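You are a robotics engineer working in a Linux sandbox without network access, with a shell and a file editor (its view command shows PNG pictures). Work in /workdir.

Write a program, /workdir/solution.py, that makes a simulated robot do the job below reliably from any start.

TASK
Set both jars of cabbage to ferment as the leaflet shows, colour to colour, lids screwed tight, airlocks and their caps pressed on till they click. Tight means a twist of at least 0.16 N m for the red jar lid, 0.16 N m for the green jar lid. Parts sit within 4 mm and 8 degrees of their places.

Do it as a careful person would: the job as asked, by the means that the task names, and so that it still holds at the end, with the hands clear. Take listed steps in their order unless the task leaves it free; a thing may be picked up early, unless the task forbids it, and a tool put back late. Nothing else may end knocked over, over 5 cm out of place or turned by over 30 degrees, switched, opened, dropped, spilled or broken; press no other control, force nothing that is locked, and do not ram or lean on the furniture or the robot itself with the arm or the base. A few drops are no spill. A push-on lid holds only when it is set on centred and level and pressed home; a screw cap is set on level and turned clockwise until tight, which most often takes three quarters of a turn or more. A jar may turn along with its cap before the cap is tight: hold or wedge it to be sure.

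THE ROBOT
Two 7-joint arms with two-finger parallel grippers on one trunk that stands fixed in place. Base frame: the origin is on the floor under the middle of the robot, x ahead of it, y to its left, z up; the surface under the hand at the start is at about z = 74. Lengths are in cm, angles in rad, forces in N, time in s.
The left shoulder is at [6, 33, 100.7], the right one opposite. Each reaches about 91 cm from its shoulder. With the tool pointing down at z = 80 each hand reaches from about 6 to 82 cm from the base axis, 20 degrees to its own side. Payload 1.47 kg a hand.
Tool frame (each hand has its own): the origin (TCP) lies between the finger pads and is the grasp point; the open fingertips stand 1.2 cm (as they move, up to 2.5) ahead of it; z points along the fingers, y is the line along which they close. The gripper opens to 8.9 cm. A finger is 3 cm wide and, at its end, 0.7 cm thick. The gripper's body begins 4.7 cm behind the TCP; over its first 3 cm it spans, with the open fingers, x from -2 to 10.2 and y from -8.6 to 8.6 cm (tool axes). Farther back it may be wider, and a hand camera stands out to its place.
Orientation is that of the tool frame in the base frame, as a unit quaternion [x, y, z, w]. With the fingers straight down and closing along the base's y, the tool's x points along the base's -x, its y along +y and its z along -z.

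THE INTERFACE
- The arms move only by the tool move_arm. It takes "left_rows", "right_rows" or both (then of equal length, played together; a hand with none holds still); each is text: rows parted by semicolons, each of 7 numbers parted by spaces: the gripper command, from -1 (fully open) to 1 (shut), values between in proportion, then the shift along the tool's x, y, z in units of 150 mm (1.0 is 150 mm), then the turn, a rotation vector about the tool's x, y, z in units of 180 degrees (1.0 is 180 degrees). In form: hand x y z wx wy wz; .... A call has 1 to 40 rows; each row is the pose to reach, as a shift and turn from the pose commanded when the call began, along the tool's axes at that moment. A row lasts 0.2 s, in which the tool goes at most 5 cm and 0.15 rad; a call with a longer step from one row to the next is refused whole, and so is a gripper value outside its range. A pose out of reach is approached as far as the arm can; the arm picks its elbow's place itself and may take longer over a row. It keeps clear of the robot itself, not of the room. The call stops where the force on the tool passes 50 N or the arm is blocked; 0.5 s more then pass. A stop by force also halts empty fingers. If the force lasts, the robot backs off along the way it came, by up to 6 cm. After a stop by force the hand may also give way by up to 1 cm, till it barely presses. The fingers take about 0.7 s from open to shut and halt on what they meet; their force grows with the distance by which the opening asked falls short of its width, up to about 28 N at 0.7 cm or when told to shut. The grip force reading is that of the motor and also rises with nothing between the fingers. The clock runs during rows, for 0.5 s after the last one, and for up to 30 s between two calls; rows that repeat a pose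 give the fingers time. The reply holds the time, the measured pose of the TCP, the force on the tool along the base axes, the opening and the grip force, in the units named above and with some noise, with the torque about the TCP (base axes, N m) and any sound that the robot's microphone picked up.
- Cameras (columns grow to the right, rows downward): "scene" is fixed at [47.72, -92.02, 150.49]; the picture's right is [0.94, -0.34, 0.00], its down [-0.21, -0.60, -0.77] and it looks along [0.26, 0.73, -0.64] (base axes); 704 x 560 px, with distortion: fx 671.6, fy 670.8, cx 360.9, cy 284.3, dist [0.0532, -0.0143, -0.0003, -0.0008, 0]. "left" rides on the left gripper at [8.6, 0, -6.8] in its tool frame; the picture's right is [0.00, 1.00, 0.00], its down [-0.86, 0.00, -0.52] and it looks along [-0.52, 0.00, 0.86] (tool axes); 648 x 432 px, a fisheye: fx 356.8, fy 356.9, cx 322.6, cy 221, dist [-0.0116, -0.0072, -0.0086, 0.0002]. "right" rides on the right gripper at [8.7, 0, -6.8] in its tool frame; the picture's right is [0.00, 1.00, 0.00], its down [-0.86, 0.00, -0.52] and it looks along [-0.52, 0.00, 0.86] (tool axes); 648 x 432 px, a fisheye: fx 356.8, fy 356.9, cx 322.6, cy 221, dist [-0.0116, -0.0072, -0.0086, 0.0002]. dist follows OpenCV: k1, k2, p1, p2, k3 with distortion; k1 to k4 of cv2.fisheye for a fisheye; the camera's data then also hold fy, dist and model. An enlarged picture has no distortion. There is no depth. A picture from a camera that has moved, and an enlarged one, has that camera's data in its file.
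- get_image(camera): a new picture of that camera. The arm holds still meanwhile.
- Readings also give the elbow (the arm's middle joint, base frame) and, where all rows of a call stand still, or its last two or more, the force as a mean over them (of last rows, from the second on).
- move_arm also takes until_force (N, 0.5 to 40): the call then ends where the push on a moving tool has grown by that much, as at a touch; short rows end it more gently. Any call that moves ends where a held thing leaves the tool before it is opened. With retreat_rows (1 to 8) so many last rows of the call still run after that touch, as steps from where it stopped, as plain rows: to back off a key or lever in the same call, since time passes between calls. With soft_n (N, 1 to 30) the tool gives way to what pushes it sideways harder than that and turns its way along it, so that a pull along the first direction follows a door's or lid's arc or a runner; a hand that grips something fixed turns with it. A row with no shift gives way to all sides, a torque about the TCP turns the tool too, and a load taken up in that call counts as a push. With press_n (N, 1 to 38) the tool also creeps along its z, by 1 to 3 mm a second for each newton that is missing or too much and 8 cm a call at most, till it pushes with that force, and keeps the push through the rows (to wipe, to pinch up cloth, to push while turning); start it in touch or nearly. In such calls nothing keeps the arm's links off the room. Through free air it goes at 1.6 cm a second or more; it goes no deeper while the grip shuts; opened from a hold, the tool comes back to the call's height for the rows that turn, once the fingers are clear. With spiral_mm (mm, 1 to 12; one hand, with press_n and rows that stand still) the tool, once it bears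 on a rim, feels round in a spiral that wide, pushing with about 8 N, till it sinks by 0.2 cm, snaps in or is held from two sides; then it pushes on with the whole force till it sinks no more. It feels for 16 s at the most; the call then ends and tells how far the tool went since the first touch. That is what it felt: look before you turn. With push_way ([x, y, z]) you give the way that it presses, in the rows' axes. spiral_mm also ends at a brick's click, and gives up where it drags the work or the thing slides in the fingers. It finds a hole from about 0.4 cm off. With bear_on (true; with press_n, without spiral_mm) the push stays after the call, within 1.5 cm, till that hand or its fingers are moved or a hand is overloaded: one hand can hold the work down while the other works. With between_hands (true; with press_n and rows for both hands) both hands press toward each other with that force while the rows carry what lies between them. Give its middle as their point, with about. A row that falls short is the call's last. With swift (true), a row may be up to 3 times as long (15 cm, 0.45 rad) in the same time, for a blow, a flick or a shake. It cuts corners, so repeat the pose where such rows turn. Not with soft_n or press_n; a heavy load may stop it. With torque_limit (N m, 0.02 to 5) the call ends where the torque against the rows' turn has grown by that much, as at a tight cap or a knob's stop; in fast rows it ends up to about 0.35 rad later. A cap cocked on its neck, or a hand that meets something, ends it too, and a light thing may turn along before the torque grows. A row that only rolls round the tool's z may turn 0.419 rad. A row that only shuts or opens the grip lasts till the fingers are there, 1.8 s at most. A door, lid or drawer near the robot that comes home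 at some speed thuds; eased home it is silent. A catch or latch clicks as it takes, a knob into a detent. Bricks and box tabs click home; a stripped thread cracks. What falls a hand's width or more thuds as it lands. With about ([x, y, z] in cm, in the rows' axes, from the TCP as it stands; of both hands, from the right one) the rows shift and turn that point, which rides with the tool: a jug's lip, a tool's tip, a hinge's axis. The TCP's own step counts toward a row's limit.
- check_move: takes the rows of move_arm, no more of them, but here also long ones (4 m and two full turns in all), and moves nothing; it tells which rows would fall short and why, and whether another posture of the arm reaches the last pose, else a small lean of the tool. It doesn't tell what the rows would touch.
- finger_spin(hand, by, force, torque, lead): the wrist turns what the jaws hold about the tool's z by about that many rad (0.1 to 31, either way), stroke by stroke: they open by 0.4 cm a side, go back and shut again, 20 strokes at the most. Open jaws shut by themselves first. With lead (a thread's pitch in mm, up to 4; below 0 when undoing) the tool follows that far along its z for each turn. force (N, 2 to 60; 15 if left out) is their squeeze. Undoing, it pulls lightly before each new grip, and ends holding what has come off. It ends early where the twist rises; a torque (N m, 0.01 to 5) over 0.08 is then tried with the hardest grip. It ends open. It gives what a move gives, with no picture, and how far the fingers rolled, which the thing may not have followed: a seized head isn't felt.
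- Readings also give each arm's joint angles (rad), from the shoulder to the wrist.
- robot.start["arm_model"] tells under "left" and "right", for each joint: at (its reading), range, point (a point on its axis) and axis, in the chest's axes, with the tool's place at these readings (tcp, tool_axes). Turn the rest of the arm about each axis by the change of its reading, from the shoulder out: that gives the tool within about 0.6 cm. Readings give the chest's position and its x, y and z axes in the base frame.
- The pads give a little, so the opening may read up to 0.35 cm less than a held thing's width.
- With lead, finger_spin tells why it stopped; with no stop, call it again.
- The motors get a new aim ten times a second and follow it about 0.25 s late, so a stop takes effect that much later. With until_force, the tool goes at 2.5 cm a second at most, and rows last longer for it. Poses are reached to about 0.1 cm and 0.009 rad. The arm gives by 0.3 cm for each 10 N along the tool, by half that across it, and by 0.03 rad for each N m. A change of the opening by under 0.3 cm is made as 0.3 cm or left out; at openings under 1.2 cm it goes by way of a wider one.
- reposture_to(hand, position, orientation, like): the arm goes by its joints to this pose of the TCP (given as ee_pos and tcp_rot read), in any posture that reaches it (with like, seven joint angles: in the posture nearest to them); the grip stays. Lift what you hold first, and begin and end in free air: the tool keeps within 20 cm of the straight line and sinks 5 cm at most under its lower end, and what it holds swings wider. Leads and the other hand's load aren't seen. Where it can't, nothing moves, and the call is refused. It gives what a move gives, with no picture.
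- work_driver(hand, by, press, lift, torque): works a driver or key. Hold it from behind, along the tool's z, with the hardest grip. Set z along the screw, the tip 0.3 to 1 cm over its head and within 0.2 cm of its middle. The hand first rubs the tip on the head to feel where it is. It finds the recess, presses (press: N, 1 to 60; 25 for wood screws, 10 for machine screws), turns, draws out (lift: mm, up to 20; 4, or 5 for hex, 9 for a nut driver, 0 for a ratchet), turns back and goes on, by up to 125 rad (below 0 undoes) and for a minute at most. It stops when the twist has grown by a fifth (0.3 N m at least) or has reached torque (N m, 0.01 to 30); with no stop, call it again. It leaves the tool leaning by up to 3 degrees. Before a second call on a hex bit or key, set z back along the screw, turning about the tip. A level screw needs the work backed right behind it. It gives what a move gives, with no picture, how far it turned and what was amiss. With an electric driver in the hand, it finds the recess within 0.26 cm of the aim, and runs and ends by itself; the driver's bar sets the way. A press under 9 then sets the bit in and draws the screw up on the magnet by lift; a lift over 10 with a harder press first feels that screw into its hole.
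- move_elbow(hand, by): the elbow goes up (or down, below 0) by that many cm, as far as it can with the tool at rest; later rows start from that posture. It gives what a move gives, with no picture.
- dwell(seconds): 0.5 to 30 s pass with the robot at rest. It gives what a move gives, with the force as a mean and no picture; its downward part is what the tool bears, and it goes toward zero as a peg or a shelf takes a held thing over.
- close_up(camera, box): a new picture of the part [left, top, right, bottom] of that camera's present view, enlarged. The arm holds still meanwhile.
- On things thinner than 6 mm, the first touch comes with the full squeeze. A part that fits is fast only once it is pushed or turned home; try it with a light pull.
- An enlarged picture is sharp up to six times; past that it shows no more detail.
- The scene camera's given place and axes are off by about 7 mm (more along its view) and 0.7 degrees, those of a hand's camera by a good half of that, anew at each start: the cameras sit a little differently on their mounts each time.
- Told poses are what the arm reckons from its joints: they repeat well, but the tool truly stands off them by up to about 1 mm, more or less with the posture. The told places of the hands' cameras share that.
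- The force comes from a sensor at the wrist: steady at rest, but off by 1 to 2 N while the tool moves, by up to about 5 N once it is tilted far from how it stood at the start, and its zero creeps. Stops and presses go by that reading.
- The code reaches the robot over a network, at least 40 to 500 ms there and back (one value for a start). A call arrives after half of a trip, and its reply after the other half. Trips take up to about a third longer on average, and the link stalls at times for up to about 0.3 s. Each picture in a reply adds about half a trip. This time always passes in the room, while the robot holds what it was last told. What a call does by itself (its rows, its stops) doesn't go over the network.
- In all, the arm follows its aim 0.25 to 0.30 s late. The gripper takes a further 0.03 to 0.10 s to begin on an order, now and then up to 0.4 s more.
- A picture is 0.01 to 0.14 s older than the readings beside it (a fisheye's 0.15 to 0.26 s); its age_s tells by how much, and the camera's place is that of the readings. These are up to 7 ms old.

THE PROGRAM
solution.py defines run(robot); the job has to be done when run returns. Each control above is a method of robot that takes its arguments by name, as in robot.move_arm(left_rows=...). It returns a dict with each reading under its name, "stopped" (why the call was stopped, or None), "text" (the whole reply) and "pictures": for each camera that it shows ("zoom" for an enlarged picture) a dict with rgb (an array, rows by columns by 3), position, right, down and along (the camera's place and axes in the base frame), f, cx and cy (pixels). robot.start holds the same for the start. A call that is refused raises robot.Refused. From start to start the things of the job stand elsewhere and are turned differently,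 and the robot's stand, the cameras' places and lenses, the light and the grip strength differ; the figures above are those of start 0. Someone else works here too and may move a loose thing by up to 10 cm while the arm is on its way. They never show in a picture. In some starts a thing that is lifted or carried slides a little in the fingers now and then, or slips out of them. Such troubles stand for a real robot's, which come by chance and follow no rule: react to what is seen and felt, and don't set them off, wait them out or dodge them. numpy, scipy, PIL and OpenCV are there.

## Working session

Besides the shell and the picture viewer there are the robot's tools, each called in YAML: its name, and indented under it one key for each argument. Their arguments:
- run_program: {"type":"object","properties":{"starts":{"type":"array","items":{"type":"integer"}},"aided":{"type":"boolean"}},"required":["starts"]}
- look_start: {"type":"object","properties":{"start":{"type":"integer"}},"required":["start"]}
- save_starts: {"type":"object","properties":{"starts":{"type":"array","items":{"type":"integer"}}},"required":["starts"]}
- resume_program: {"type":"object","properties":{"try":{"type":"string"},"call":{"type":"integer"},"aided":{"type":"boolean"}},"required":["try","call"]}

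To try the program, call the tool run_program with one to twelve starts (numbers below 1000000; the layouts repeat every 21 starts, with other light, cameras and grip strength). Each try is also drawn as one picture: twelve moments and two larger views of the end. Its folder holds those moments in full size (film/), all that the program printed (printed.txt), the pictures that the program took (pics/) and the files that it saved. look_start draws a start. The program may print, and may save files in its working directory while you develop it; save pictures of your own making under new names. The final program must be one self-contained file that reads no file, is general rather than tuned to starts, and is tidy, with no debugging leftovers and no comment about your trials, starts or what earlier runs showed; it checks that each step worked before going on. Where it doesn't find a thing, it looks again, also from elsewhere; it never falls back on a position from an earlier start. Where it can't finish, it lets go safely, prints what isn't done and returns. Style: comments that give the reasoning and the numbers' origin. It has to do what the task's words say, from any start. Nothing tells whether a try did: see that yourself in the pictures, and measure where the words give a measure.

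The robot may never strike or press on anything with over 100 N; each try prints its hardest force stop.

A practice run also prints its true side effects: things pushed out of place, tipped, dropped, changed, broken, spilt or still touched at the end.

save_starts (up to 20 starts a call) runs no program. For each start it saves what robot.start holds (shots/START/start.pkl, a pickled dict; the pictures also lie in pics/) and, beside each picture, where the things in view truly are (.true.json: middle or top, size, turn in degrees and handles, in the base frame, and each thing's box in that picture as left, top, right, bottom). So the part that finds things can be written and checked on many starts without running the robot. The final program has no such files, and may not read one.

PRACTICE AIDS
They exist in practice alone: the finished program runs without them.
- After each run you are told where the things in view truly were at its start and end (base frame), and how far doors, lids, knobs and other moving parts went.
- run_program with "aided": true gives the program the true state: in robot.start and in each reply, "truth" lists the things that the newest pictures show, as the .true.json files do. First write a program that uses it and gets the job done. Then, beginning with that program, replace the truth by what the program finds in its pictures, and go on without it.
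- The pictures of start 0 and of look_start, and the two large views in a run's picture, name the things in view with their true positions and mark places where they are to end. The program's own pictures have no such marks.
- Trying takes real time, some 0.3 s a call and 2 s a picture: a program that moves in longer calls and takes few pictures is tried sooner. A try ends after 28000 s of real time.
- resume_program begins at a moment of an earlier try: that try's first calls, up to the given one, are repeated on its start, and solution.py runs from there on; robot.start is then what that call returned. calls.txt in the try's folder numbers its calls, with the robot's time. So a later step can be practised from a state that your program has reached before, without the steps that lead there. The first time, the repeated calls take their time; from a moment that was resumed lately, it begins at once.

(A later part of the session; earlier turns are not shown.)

```bash
cd /workdir; cat src/f_world.py src/g_plan.py
```

```text
# ------------------------------------------------------------------- world

CAMERA = (9.3, 0, -8, 2.8)   # a sphere round the hand's camera


def hand_spheres(opening, width=None):
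    """The gripper with its camera as spheres (x, y, z, radius) in the tool frame.

    Fingers that are about to close to `width` are given the length that they will then have.
    """
    tip, inner = tip_ahead(opening if width is None else width), opening / 2
    knuckle = (0, 4.45 + 0.355 * opening, tip - 7.5, 1.5)
    half = ([(x, inner + y, tip, 0) for x in (-1.5, 1.5) for y in (0, 0.65)]
            + [(x, inner + 0.33, tip - z, 0.33) for x in (-1.2, 0, 1.2) for z in (0.33, 1.3, 2.6, 4)]
            + [(0, inner + 0.7, tip - z, 0.7) for z in (2.0, 3.3)]
            + list(np.linspace((0, inner + 1.2, tip - 4.7, 1.1), knuckle, 4))
            + [(x, y, -6.0, 1.6) for x in (-0.7, 1.7) for y in (1.2, 3.7)]
            + [(0, 5, -8, 1.7), (0.3, 2.3, -8.5, 3.3), (0, 2, -12.5, 4.1)])
    middle = [(-4, 0, -9.2, 2), (-4, 0, -11.2, 2), CAMERA, (6.2, 0, -10.7, 2),
              (0, 0, -17, 5), (0, 0, -21, 5.4), (0, 0, -25.5, 5.4)]
    return np.vstack([half, np.multiply(half, [1, -1, 1, 1]), middle])


class World:
    """What is known to stand on the table, and how much room it leaves."""

    def __init__(self):
        self.things, self.clutter = [], None

    def known(self, without=()):
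        return [thing for thing in self.things if thing.T is not None and thing not in without]

    @contextmanager
    def imagining(self, more):
        """Lets plans reckon with things that are not there yet."""
        real, self.things = self.things, self.things + more
        try:
            yield
        finally:
            self.things = real

    def map_clutter(self, votes, smallest):
        """Whatever else hides the table, up to the level at which wood is seen past it."""
        speck = np.ones((int(smallest / CELL),) * 2)
        taken = np.ones(GRID.shape[:2], bool)
        for thing in self.known():
            taken &= thing.distance((GRID + UP * 1.5).reshape(-1, 3)).reshape(taken.shape) > 2.5
        layers = []
        for height in np.arange(6) * 3.2:
            taken = taken & (votes.share("other", height) > 0.8)
            layers += [ndimage.binary_opening(taken, speck)[::2, ::2]] * 3
        taken = np.stack(layers + [np.zeros_like(layers[0])] * 10, -1)
        self.clutter = ndimage.distance_transform_edt(~taken) - 0.5 if taken.any() else None

    def distance(self, points, without=(), table=True):
        flat = points.reshape(-1, 3)
        gap = flat[:, 2] - TABLE * table
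        if self.clutter is not None:
            gap = np.minimum(gap, ndimage.map_coordinates(
                self.clutter, (flat - GRID[0, 0]).T, order=1, cval=99.0))
        x, y, z = flat.T.copy()
        for thing in self.known(without):
            corners = apply(thing.T, thing.points)
            low, high = corners.min(0) - 8, corners.max(0) + 8   # the largest sphere and a margin
            near = np.flatnonzero((z < high[2]) & (y > low[1]) & (y < high[1])
                                  & (x > low[0]) & (x < high[0]))
            gap[near] = np.minimum(gap[near], thing.distance(flat[near]))
        return gap.reshape(points.shape[:-1])

    def gaps(self, arm, q, spheres, without=()):
        """The room left by each sphere of the hand, the wrist and the forearm, for postures q."""
        tool, elbow, wrist = arm.forward(q)
        forearm = np.stack([wrist + (elbow - wrist) * part for part in (0, 0.2, 0.4)], -2)
        gap = self.distance(np.concatenate([apply(tool, spheres[..., :3]), forearm], -2), without)
        gap[..., :-3] -= spheres[..., 3]
        gap[..., -3:] -= 7
        return gap

    def unclaimed(self, thing):
        """The cells in which the thing may be: off the clutter and others that look the same."""
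        free = self.distance(GRID + UP * 3, self.things) > 0
        for other in self.known([thing]):
            if other.marks[0][1] == thing.marks[0][1] and other.kind != "stand":
                level = GRID.reshape(-1, 3) + UP * ((other.T @ other.pivot)[2, 3] - TABLE)
                free &= other.distance(level).reshape(free.shape) > 0.5
        return free

    def bears(self, thing):
        """Whether the thing, where it is thought to be, neither floats nor sinks into something."""
        return -0.9 < self.distance(apply(thing.T, thing.points), [thing]).min() < 0.6

    def drop(self, thing):
        """Lets the thing fall straight down, as a first guess of where to look for it."""
        poses = shifted(thing.T, np.outer(np.arange(0, 60, 0.4), -UP))
        thing.T = poses[np.argmax(self.distance(apply(poses, thing.points[::5]), [thing]).min(1) < 0.2)]


# ---------------------------------------------------------------- planning

OPEN = 8.88
ORDER = ("jar", "weight", "lid", "airlock", "float", "cap")   # the leaflet's steps
# For each part: what it goes on, and the heights of its foot over that thing's foot where
# it would meet the rim, where the hand sets it, and where it ends up.
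Seat = namedtuple("Seat", "base rim set home")
SEATS = {"jar": Seat("stand", 3.2, 1.2, 1.2), "weight": Seat("jar", 13.7, 10.3, 10.3),
         "lid": Seat("jar", 13.7, 12.7, 12.3), "airlock": Seat("lid", 2.6, 1.65, 1.5),
         "float": Seat("airlock", 7.1, 4.9, 2.1), "cap": Seat("airlock", 7.1, 6.15, 6.0)}
# Grips across a part's axis: the turn about that axis in degrees, the width between the
# pads, the height of the fingertips over the foot, and a cost. A jar is best held by its faces.
GRIPS = {"jar": [(spin, 7.0 if spin % 90 else 6.0, low, 2.5 * (spin % 90 > 0))
                 for spin in (0, 45, 90, 135) for low in np.arange(2.7, 7.7, 0.7)],
         "weight": [(0, 0.8, 1.5, 0), (0, 4.4, 0.25, 1), (90, 4.4, 0.25, 1)],
         "lid": [(0, 5.95, 0.4, 0)], "cap": [(0, 3.8, 0.3, 0)],
         "airlock": [(0, 3.2, 2.7, 0), (0, 3.2, 3.9, 0.1)],
         "float": [(0, 2.2, 2.5, 0), (0, 2.2, 0.6, 0.2)]}
REGRASP = 3.0   # the cost of setting a part down on the way
STANDOFF = 2.5   # between the fingertips and a part before the hand goes for it


def steady_ways(kind):
    """The attitudes in which a part is safely left: an airlock lying, the others upright."""
    if kind == "airlock":
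        return headings(12, 2 * np.pi, lying=True)
    return headings(8 if kind in ("jar", "weight") else 1)


class Holds:
    """All ways of holding a part: the tool's poses in the part's frame, with their data."""

    def __init__(self, kind, slack):
        thing, rows = Thing(kind, T=np.eye(4)), []
        over = thing.pivot @ OVER @ inverse(thing.pivot)
        leans = np.radians([-7, 7, *range(-90, 91, 15)])
        for (spin, width, low, cost), lean in product(GRIPS[thing.kind], leans):
            # Leaning pads get their lowest corner onto the axis, but on a slim part they
            # must end short of its far side, or it could not be taken off the table lying.
            past = 1.5 + 0.7 * abs(np.sin(2 * lean)) * (thing.kind != "jar")
            if thing.kind == "airlock" or (thing.kind == "float" and low < 2):
                past = width / 2 - 0.3
            tip = (np.sign(lean) * (past - 1.5 * np.cos(lean)), 0, low + 1.5 * abs(np.sin(lean)))
            tool = (turn(2, np.radians(spin)) @ pose(at=tip) @ turn(1, -lean) @ OVER
                    @ pose(at=(0, 0, -tip_ahead(width))))
            # Only an upright tool fits in a jar's neck or can turn a lid.
            final = {"weight": abs(lean) < 0.2 and width < 1, "lid": lean == 0, "float": low > 2}
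            rows.append((tool, width, cost + 0.3 * abs(lean), final.get(thing.kind, True)))
            if width > 1:
                rows.append((over @ tool, width, cost + 0.8, thing.kind not in final))
        if thing.kind == "airlock":   # end to end, for one that lies across the arm's reach
            rows += [(pose(at=thing.middle) @ turn(0, side * np.pi / 2)
                      @ pose(at=(x, 0, 0.8 - tip_ahead(7.1))), 7.1, 1.5, False)
                     for side in (1, -1) for x in (-0.6, 0, 0.6)]
        self.tool, self.width, self.cost, self.final = map(np.array, zip(*rows))
        self.opening = np.minimum(self.width + np.where(self.width > 1, 1.6, 0.8) + slack, OPEN)
        self.spheres = np.array(list(map(hand_spheres, self.opening, self.width)))
        # How far the tool has to draw back for the fingertips to clear the part.
        self.back = tip_ahead(self.width) - apply(inverse(self.tool), thing.points)[..., 2].min(1)
        gaps = thing.distance(apply(self.tool, self.spheres[..., :3]).reshape(-1, 3))
        self.cost[np.any(gaps.reshape(len(rows), -1) < self.spheres[..., 3] + 0.2, 1)] = np.inf


Move = namedtuple("Move", "hand grasp hold width opening back ends final cost")


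class Planner:
    """Chooses the hand and the hold for a part, with stops on a board if no one hold will do.

    With a `skew` the fingers come at the part that much askew and swing it round as they close.
    """

    def __init__(self, world, hands, thing, skew=0.0, without=()):
        self.world, self.hands, self.thing = world, hands, thing
        self.without = (thing, *without)
        self.holds = Holds(thing.kind, 6 * skew)
        # Turns about the part's axis that leave it as it is; labels and handles count.
        self.turns = np.array(headings(2 if thing.kind in ("jar", "weight") else 48, 2 * np.pi))
        self.skews = np.array([nudge([0, 0, 0, skew * np.cos(a), 0, skew * np.sin(a)])
                               for a in np.arange(8 if skew else 1) * np.pi / 4])

    def effort(self, hand, tools, index, base=None):
        """Cost of tool poses, with the holds of these indices, on the table or over a base.

        The hand must be able both to draw back from the part and to rise with it.
        """
        seat, holds = SEATS[self.thing.kind], self.holds
        back, lift = (STANDOFF, 3.0) if base is None else (0.2, seat.rim - seat.set + 0.8)
        without = self.without + ((base,) if self.thing.kind == "weight" else ())   # it is hollow
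        cost = np.where((np.abs(tools[:, 2, 1]) < 0.7) & (tools[:, 2, 2] < 0.3)
                        & (apply(tools, [CAMERA[:3]])[:, 0, 2] > TABLE + CAMERA[3]),
                        np.abs(tools[:, 2, 1]) + holds.cost[index] / 2, np.inf)
        if self.thing.kind == "jar":   # its 5 N act 6 cm over its foot, and would swing it round
            lever = tools @ (inverse(holds.tool[index]) @ [0, 0, 6, 1] - [0, 0, 0.7, 1])[..., None]
            cost += 0.4 * np.maximum(np.linalg.norm(lever[:, :2, 0], axis=1) - 1, 0) ** 3
        for shift in (0, -tools[:, :3, 2] * (holds.back[index, None] + back), UP * lift):
            moved, alive = shifted(tools, shift), np.flatnonzero(np.isfinite(cost))
            for some in np.array_split(alive, 1 + len(alive) // 4000):
                q, strain = hand.arm.solve(moved[some])
                cost[some] += strain / 3
                q, some = q[np.isfinite(strain)], some[np.isfinite(strain)]
                gaps = self.world.gaps(hand.arm, q, holds.spheres[index[some]], without)
                crowding = np.sum(np.maximum(1.2 - gaps, 0) ** 2, 1)
                cost[some] += np.where(gaps.min(1) > 0.12, 0.05 * crowding, np.inf)
        return cost

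    def table(self, poses, wanted, base=None, skews=np.eye(4)[None]):
        """By pose, hand and hold: the cost of holding the part there, and the tool's pose."""
        cost = np.full((len(poses), *wanted.shape), np.inf)
        best = np.zeros((*cost.shape, 4, 4), np.float32)
        for (h, hand), (p, T) in product(enumerate(self.hands), enumerate(poses)):
            index = np.flatnonzero(wanted[h])
            if len(index):
                tools = T @ self.turns @ self.holds.tool[index, None, None] @ skews[:, None]
                tools = tools.reshape(len(index), -1, 4, 4)
                each = self.effort(hand, tools.reshape(-1, 4, 4), np.repeat(index, tools.shape[1]),
                                   base).reshape(len(index), -1)
                cost[p, h, index] = each.min(1)
                best[p, h, index] = tools[np.arange(len(index)), each.argmin(1)]
        return cost, best

    def rests(self, near, count=2, ways=None):
        """Poses in which the part could be left on a board, at the best few spots of each."""
        thing = self.thing
        spins = {grip[0] for grip in GRIPS[thing.kind]}
        ways = ways or steady_ways(thing.kind) * (thing.kind != "airlock") + [
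            R @ turn(2, np.radians(spin)) for R in headings(12, 2 * np.pi, True) for spin in spins]
        ways = np.array(ways) @ inverse(thing.pivot)
        ways[:, 2, 3] -= apply(ways, thing.points)[..., 2].min(1)
        boards = [other for other in self.world.known() if other.kind == "board"]
        poses = []
        for board in boards:
            spots = apply(board.T, list(product((-7, 0, 7), (-9, -4, 0, 4, 9), [BOARD])))
            spots = spots[spots[:, 0] < board.T[0, 3] + 3]   # the far part has a hole
            room = self.world.distance(spots + UP * 2, (thing, *boards), table=False)
            merit = np.minimum(room, 9) - 0.2 * np.linalg.norm(spots - near, axis=1)
            poses += [shifted(ways, spot) for spot in spots[np.argsort(-merit)[:count]]]
        poses = np.reshape(poses, (-1, 4, 4))
        shadows = apply(poses, thing.points[::5]) * (1 - UP) + UP * (TABLE + 2.5)
        return poses[self.world.distance(shadows, (thing, *boards), table=False).min(1) > 1.5]

    def takes(self):
        """By hand and hold: the cost of taking the part from where it is, and the tool's pose."""
        every = np.tile(np.isfinite(self.holds.cost), (len(self.hands), 1))
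        (cost,), (tools,) = self.table(self.thing.T[None], every, skews=self.skews)
        return cost, tools

    def first_move(self, goals, base=None):
        """The first move on the cheapest way to one of the goals, or None.

        With a base the goals are the part's seat on it, otherwise places to leave it.
        """
        thing, holds = self.thing, self.holds
        every = np.tile(np.isfinite(holds.cost), (len(self.hands), 1))
        take, grasps = self.takes()
        leave = self.table(goals, every & holds.final if base else np.isfinite(take), base)[0]
        put = leave.min(0, initial=np.inf)
        total, ends = take + put, goals
        if total.min() > take.min() + put.min() + REGRASP:
            rests = self.rests(goals[0, :3, 3])
            detour = REGRASP + 0.02 * np.linalg.norm(rests[:, :2, 3] - goals[0, :2, 3], axis=1)
            if thing.kind not in ("jar", "airlock"):   # on their rims these may roll
                detour += 3 * (rests[:, 2, 2] < 0.5)
            likely = [cost < np.sort(cost, None)[16] for cost in (take, put)]
            for wanted in (likely[0] | likely[1], every):
                there, onward = self.table(rests, wanted)[0], put
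                for _ in range(3):   # enough to right a part that lies upside down
                    by_way = there + (detour + np.min(there + onward, (1, 2)))[:, None, None]
                    onward = np.minimum(put, by_way.min(0, initial=np.inf))
                if np.min(take + onward) < total.min():
                    total, ends, leave = take + onward, rests, by_way
                if np.isfinite(total.min()):
                    break
        if not np.isfinite(total.min()):
            return None
        h, g = np.unravel_index(np.argmin(total), total.shape)
        final = ends is goals and base is not None
        return Move(self.hands[h], grasps[h, g].astype(float), holds.tool[g], holds.width[g],
                    holds.opening[g], holds.back[g],
                    ends if final else ends[[np.argmin(leave[:, h, g])]], final, total.min())

    def end_of(self, hand, ends, base=None):
        """The best of these poses for the part as the hand now holds it, or None."""
        poses = (ends[:, None] @ self.turns).reshape(-1, 4, 4)
        tools = poses @ inverse(hand.hold)
        unlike = np.abs(self.holds.width - hand.width) + np.linalg.norm(
            self.holds.tool[:, 2] - inverse(hand.hold)[2], axis=1)
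        index = np.argmin(np.where(np.isfinite(self.holds.cost), unlike, np.inf))
        cost = self.effort(hand, tools, np.full(len(tools), index), base)
        cost += 0.1 * np.abs(hand.arm.solve(tools)[0] - hand.q).max(1, initial=0)
        return poses[np.argmin(cost)] if np.isfinite(cost.min(initial=np.inf)) else None
```

```bash
cd /workdir; cat src/h_hand.py src/i_eyes.py
```

```text
# ------------------------------------------------------- cameras and hands

class Setback(Exception):
    """A step did not go as planned and has to be taken afresh."""


class Camera:
    def __init__(self, robot, name, hand=None):
        self.robot, self.name, self.hand = robot, name, hand
        self.lens = View(robot.start["pictures"][name], name, hand and hand.T)
        self.error, self.gain = np.eye(4), self.lens.gain

    @property
    def mount(self):
        return self.error @ self.lens.mount

    def prepare(self, view, with_load):
        view.correct(self.error).gain = self.gain
        hand = self.hand
        if hand:
            view.hidden[:] = 0
            cover(view, [apply(view.carrier, block) for block in finger_blocks(hand.width)])
            if hand.load and with_load:
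                cover(view, [apply(view.carrier @ hand.hold, p.points) for p in hand.load.solids])
        return view

    def preview(self):
        """The camera's present place and blind spots, without a new picture."""
        if self.hand:
            self.lens.carrier = self.hand.T
        return self.prepare(self.lens, True)

    def picture(self, of=None, with_load=True):
        """A new picture, enlarged round the given points."""
        time.sleep(0.3)   # a picture is up to 0.26 s older than the readings
        if of is None:
            picture = self.robot.get_image(camera=self.name)["pictures"][self.name]
        else:
            pixels = np.clip(self.preview().project(of), 0, self.lens.size - 1)
            margin = 12 + 0.2 * np.ptp(pixels, axis=0).max()
            box = np.clip([pixels.min(0) - margin, pixels.max(0) + margin], 0, self.lens.size - 1)
            reply = self.robot.close_up(camera=self.name, box=box.astype(int).ravel().tolist())
            picture = reply["pictures"]["zoom"]
        return self.prepare(View(picture, self.name, self.hand and self.hand.T), with_load)


class Hand:
    PARK = np.array([-0.1, -0.5, 0, 2.0, 0, 1.64, 0])   # 38 cm over the table, before its edge
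    LEVERS = np.array([85, 85, 60, 65, 28, 28, 12])   # the most cm per rad that a joint moves the hand

    def __init__(self, robot, name, world, scene):
        self.robot, self.name, self.world, self.scene = robot, name, world, scene
        self.arm = Arm(name, robot.start)
        self.asked, self.clicked = OPEN, False
        self.move, self.gripped = None, 0.0   # the grasp last made, and the width that it found
        self.load, self.hold = None, None   # the part being carried, and its pose in the tool frame
        self.read(robot.start)
        self.camera = Camera(robot, name, self)

    def read(self, reply):
        def reading(key):
            return np.array(reply[f"{self.name}_{key}"], float)

        self.T = pose(Rotation.from_quat(reading("tcp_rot")).as_matrix(), reading("ee_pos"))
        self.q, self.width = reading("joint angles"), float(reading("width"))
        self.stopped = reply.get("stopped") or ""
        self.clicked |= any(sound in str(reply.get("heard")) for sound in ("snap", "click"))

    def call(self, control, **arguments):
        """Works one of the robot's controls. Tells whether the robot took the order."""
        try:
            self.read(getattr(self.robot, control)(**arguments))
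        except self.robot.Refused:
            return False
        if self.load:
            self.watch_load()
        return True

    def watch_load(self):
        """The fingers are told to shut, so they close further if the part turns or goes."""
        thing = self.load
        thing.T = self.T @ self.hold
        if self.width < self.gripped - 0.3 or "left the tool" in self.stopped:
            self.read(self.robot.dwell(seconds=1.5))   # for the fingers to come to rest
            self.gripped = self.width
            if self.width > 0.35:
                raise Setback(f"the {thing} has turned in the fingers")
            self.load = None
            self.world.drop(thing)
            raise Setback(f"the {thing} slipped out of the fingers")

    def follow(self, poses, **stops):
        """Goes through the poses, one to a row of 0.2 s. Tells whether it was stopped."""
        for first in range(0, len(poses), 40):
            rows = [[1 - 2 * self.asked / OPEN, *offset(self.T, T) / ([15] * 3 + [np.pi] * 3)]
                    for T in poses[first:first + 40]]
            text = ";".join(" ".join(f"{value:.5f}" for value in row) for row in rows)
            if not self.call("move_arm", **{f"{self.name}_rows": text}, **stops):
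                raise Setback("the arm refused a move")
            if self.stopped:
                return True
        return False

    def glide(self, goal, speed=10.0, spin=0.6, **stops):
        """Goes straight to the pose, at so many cm and rad a second."""
        way = offset(self.T, goal)
        seconds = max(np.linalg.norm(way[:3]) / speed, np.linalg.norm(way[3:]) / spin)
        count = int(np.clip(np.ceil(seconds / 0.2), 1, 40))
        return self.follow([self.T @ nudge(way * (k + 1) / count) for k in range(count)], **stops)

    def aim(self, T):
        """Brings the held part to a pose near by, and corrects what the arm falls short."""
        for _ in range(3):
            self.glide(T @ inverse(self.hold), 6)
            if np.linalg.norm((self.T @ self.hold - T)[:2, 3]) < 0.07:
                break

    def push(self, force):
        """Presses straight down. The joints give up to 0.11 cm a newton, so it aims that deep."""
        aim = shifted(self.T, -UP * (1.2 + 0.11 * force))
        if not self.glide(aim, 1.0, until_force=force):   # a stop takes the aim back by itself
            self.glide(shifted(self.T, UP * (self.T[2, 3] - aim[2, 3])), 4)

    def grip(self, opening):
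        if opening != self.asked:
            self.asked = opening
            self.glide(self.T)

    def swing(self, q):
        """Goes by the joints, which is quick and sets the elbow upright again, if the arm will."""
        T = self.arm.forward(q)[0]
        return self.call("reposture_to", hand=self.name, position=T[:3, 3].tolist(), like=q.tolist(),
                         orientation=Rotation.from_matrix(T[:3, :3]).as_quat().tolist())

    def room(self, q):
        """The least room round the hand and its load in postures q.

        Height over the table counts a third only, so that moves pass well over anything
        small that the cameras have missed.
        """
        spheres = hand_spheres(self.width)
        if self.load:
            points = apply(self.hold, self.load.points[::5])
            points = np.vstack([points, (points + points[::-1]) / 2])
            spheres = np.vstack([spheres, np.c_[points, np.zeros(len(points))]])
        heights = apply(self.arm.forward(q)[0], spheres[:, :3])[..., 2] - spheres[:, 3] - TABLE
        return np.minimum(self.world.gaps(self.arm, q, spheres, [self.load]).min(-1),
                          heights.min(-1) / 3)

    def travel(self, goal):
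        """Goes to a tool pose or a posture, by way of raised postures where things stand between."""
        if goal.ndim == 2:
            goal, strain = self.arm.solve(goal)
            if not np.isfinite(strain):
                raise Setback("out of reach")
        ends = np.array([self.q, goal])
        places, rooms = self.arm.forward(ends)[0], self.room(ends)
        way = offset(*places)
        short = np.linalg.norm(way[:3]) < 22 and np.linalg.norm(way[3:]) < 0.3
        wanted = 1.2 if short else 3.5 if self.load else 2.5

        def length(a, b):
            return np.linalg.norm((a - b) * self.LEVERS)

        def lack(a, b):
            """How far the room falls short; near the two ends it may be as tight as there."""
            q = np.linspace(a, b, 2 + int(length(a, b) / 1.5))
            away = np.linalg.norm(self.arm.forward(q)[0][:, None, :3, 3] - places[:, :3, 3], axis=-1)
            return max(np.max(np.minimum(np.min(rooms - 0.25 + 0.15 * away, 1), wanted) - self.room(q)), 0)

        legs = []
        for q, T in zip(ends, places):
            inward = unit((self.arm.shoulder - T[:3, 3]) * (1 - UP))
            vias, strain = self.arm.solve(shifted(T, [
                UP * up + inward * near - T[:3, 2] * back
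                for up, near, back in product((2, 6, 12, 20, 30), (0, 5, 14), (0, 5))]))
            legs.append([(q, 0)] + [(via, lack(q, via)) for via in vias[np.isfinite(strain)]])
        routes = sorted(((length(ends[0], a) + length(a, b) + length(b, goal)
                          + 15 * sum(via is not leg[0][0] for via, leg in zip((a, b), legs))
                          + 300 * (first + last), a, b)
                         for (a, first), (b, last) in product(*legs)), key=lambda route: route[0])
        best = (np.inf,)
        for cost, a, b in routes[:300]:
            if cost < best[0]:
                best = min(best, (cost + 300 * lack(a, b), a, b), key=lambda route: route[0])
        route = (ends[0], *best[1:], goal)
        steps = [np.linspace(a, b, 2 + int(max(length(a, b) / 2, np.abs(a - b).sum() / 0.14)))[1:]
                 for a, b in zip(route, route[1:]) if length(a, b) > 0.01]
        for postures in [np.vstack(steps)] if short and steps else steps:
            if short or not self.swing(postures[-1]):
                self.follow(self.arm.forward(postures)[0])
            if self.stopped:
                raise Setback(self.stopped)

    def park(self):
        if np.abs(self.q - self.PARK).max() > 0.1:
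            self.travel(self.PARK)

    def grasp(self, thing, move):
        """Closes on the part, unless a last look on the way shows that it has been moved."""
        self.move = move
        self.grip(move.opening)
        self.travel(move.grasp @ pose(at=(0, 0, -move.back - STANDOFF)))
        T, agreed = fit(thing, thing.T, [self.camera.picture()], (0.5, 0.3, 0.2), [0.1] * 3 + [0.01] * 3)
        if len(agreed) > 1 and (agreed.mean() < 0.6 * SURE[thing.kind]
                                or np.linalg.norm((T - thing.T)[:3, 3]) > 0.6):
            raise Setback(f"the {thing} has moved")
        self.glide(move.grasp, until_force=6)
        if np.linalg.norm(offset(self.T, move.grasp)[:3]) < 0.5:
            self.grip(0)
        if abs(self.width - move.width) > 0.5:
            self.let_go()
            raise Setback(f"the fingers did not get hold of the {thing}")
        self.load, self.hold, self.gripped = thing, inverse(move.hold), min(self.width, move.width)

    def lift(self):
        """Raises the part by 3 cm. If it shifts in the fingers at once, it is left where it was."""
        start = self.T
        try:
            self.glide(shifted(start, UP * 3), 6)
        except Setback:
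            if self.load:
                self.glide(start, 1.0, until_force=3)
                self.let_go()
            raise

    def let_go(self):
        """Opens, and draws back till the fingers are clear or the arm is at its limit."""
        self.load = None
        self.grip(self.move.opening)
        ways = self.T @ pose(at=np.outer(self.move.back + np.array([1.5, 0.2, -1]), -UP))
        self.glide(ways[np.argmax(np.isfinite(self.arm.solve(ways)[1]))], 8)

    def measure_hold(self):
        """Sees how the part sits in the fingers. Tells whether that is much as it was thought.

        The scene camera adds what the hand's own cannot tell along its line of sight.
        """
        thing, before, axes = self.load, self.hold, self.T[:3, :3]
        points = apply(self.T @ before, thing.points)
        views = [camera.picture(points, with_load=False) for camera in (self.camera, self.scene)]
        cover(views[1], [apply(self.T, block) for block in finger_blocks(self.width)])
        T, agreed = fit(thing, self.T @ before, views, (0.3, 0.2, 0.12), [0.2] * 3 + [0.02] * 3, axes)
        # It may also have slid down between the pads, or swung about the line along which they
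        # close. With that freedom a wrong edge is more easily taken, so it has to fit much better.
        to_beat = max(1.2 * merit(agreed), 0)
        for drop, swing in product(np.arange(0, 0.6 * thing.radius, 1.5), (0, -0.45, 0.45)):
            other, agreed = fit(thing, shifted(self.T @ turn(1, swing) @ before, -UP * drop), views,
                                (0.9, 0.6, 0.4, 0.2, 0.12), (0.8, 0.2, 0.8, 0.02, 0.4, 0.02), axes)
            if merit(agreed) > to_beat:
                T, to_beat = other, merit(agreed)
        agreed = fit(thing, T, views[:1], (0.12,))[1]
        if agreed.mean() < 0.28:
            return len(agreed) < 15   # the fingers hide it, so there is no telling
        thing.T, self.hold = T, inverse(self.T) @ T
        change = offset(before @ thing.pivot, self.hold @ thing.pivot)
        return np.linalg.norm(change[:3]) < 0.7 and np.linalg.norm(change[3:]) < 0.1

    def camera_poses(self, eyes, targets, rolls):
        """Tool poses that put the camera at the eyes, looking at the targets."""
        out = np.subtract(targets, self.arm.shoulder)
        heading = np.arctan2(out[..., 1], out[..., 0]) + rolls
        right = np.stack([np.sin(heading), -np.cos(heading), 0 * heading], -1)
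        return frame(np.subtract(targets, eyes), right, eyes) @ inverse(self.camera.mount)


# ---------------------------------------------------------- finding things

class Lookout:
    """Keeps the world up to date with the cameras."""

    def __init__(self, world, hands, scene):
        self.world, self.hands, self.scene = world, hands, scene
        self.calibrated = False

    def only(self, hand):
        """One hand works at a time; the other keeps out of its way."""
        for other in self.hands:
            if other is not hand:
                other.park()

    def survey(self):
        """Pictures of the whole table: three slanting views a hand, then some from straight above."""
        self.only(None)
        views = [self.scene.picture()]
        for hand in self.hands:
            side = np.array([1, SIDE[hand.name], 1])
            eyes = side * [(66, 44, 122), (85, 38, 113), (74, 8, 119), (61, 22, 103)] - (0, 4, 0)
            targets = side * [(70, 47, TABLE), (80, 42, TABLE), (70, 6, TABLE)] - (0, 4, 0)
            tools = hand.camera_poses(eyes[:3], targets, side[1] * np.array([0, 0, 0.3]))
            *slanting, above = hand.arm.solve(np.array([*tools, frame(-UP, (1, 0, 0), eyes[3])]))[0]
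            rolls = (0,) if self.calibrated else (-2.1, 0, 2.1)
            if not hand.load:
                hand.grip(OPEN)
            for q in slanting + [np.r_[above[:6], roll] for roll in rolls]:
                hand.travel(q)
                views.append(hand.camera.picture())
            hand.park()
        if not self.calibrated:
            errors, self.calibrated = calibrate(views), True
            for camera in (self.scene, *(hand.camera for hand in self.hands)):
                own = [view for view in views if view.camera == camera.name]
                camera.error, camera.gain = errors[camera.name], white_balance(own)
                for view in own:
                    camera.prepare(view, True)
        return views

    def take_stock(self):
        votes = Votes(self.survey())
        for kinds, smallest in ((FIXTURES, 10.5), (ORDER, 3.5)):
            for thing in self.world.things:
                if thing.kind in kinds:
                    thing.T = votes.search(thing, self.world.unclaimed(thing))[0]
            self.world.map_clutter(votes, smallest)

    def two_views(self, thing, *without):
        """Pictures of the thing's place from two sides, by the hand that gets there best."""
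        centre = thing.centre
        # From steep above, the walls of a standing jar mirror the table and hide the cabbage.
        liked = {"jar": 0.9, "dome": 0.0}.get(thing.kind, 0.45) if thing.T[2, 2] > 0.8 else 0.45
        around, slant, rolls, far = np.array(list(product(
            np.arange(12) * np.pi / 6, (0.25, 0.55, 0.9), np.arange(-3, 4) * 0.6, (0, 8, 16)))).T
        ways = np.c_[np.sin(slant) * np.cos(around), np.sin(slant) * np.sin(around), np.cos(slant)]
        eyes = centre + ways * (18 + thing.radius + far)[:, None]
        sight = centre + ways[:, None] * np.arange(2.5, 25, 1.5)[:, None]
        blocked = np.maximum(2 - self.world.distance(sight, [thing, *without], table=False).min(1), 0)
        options = []
        for hand in self.hands:
            # The fingers stand in the lower half of the picture, so aim the upper half.
            tools = (hand.camera_poses(eyes, centre, rolls) @ hand.camera.mount @ turn(0, -0.12)
                     @ inverse(hand.camera.mount))
            q, cost = hand.arm.solve(tools)
            cost += 2 * blocked + (2 if liked else 9) * np.abs(slant - liked) + 0.06 * far + 50 * bool(hand.load)
            cost[np.isfinite(cost)] += np.where(hand.room(q[np.isfinite(cost)]) > 2.2, 0, np.inf)
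            options.append((cost + 0.03 * np.linalg.norm(centre - hand.arm.shoulder), q, hand))
        cost, q, hand = min(options, key=lambda option: np.sort(option[0])[:12].sum())
        self.only(hand)
        views = []
        for _ in range(2):
            k = np.argmin(cost + 0.35 * np.abs(q - hand.q).max(1))
            if np.isfinite(cost[k]):
                hand.travel(q[k])
                views.append(hand.camera.picture())
                cost = cost + 5 * np.maximum(0.7 - angle_between(ways, ways[k]), 0)
        return views

    def locate(self, thing):
        """Finds the thing's exact pose from close by; if it is gone, searches ever wider."""
        allowed = self.world.unclaimed(thing)
        for attempt in range(6):
            views = []
            if thing.T is not None:
                views = self.two_views(thing)
                before = thing.centre
                thing.T, score = settle(thing, thing.T, views)
                if (score > SURE[thing.kind] and np.linalg.norm(thing.centre - before) < 3
                        and self.world.bears(thing)):
                    return
                if attempt:
                    allowed &= np.linalg.norm((GRID - before)[..., :2], axis=-1) > 2
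            if attempt % 2 or not views:
                views = self.survey()
            thing.T = Votes(views).search(thing, allowed, (0, BOARD, 2 * BOARD))[0]   # or on the stand
        thing.T = None
        raise Setback(f"the {thing} is nowhere to be seen")
```

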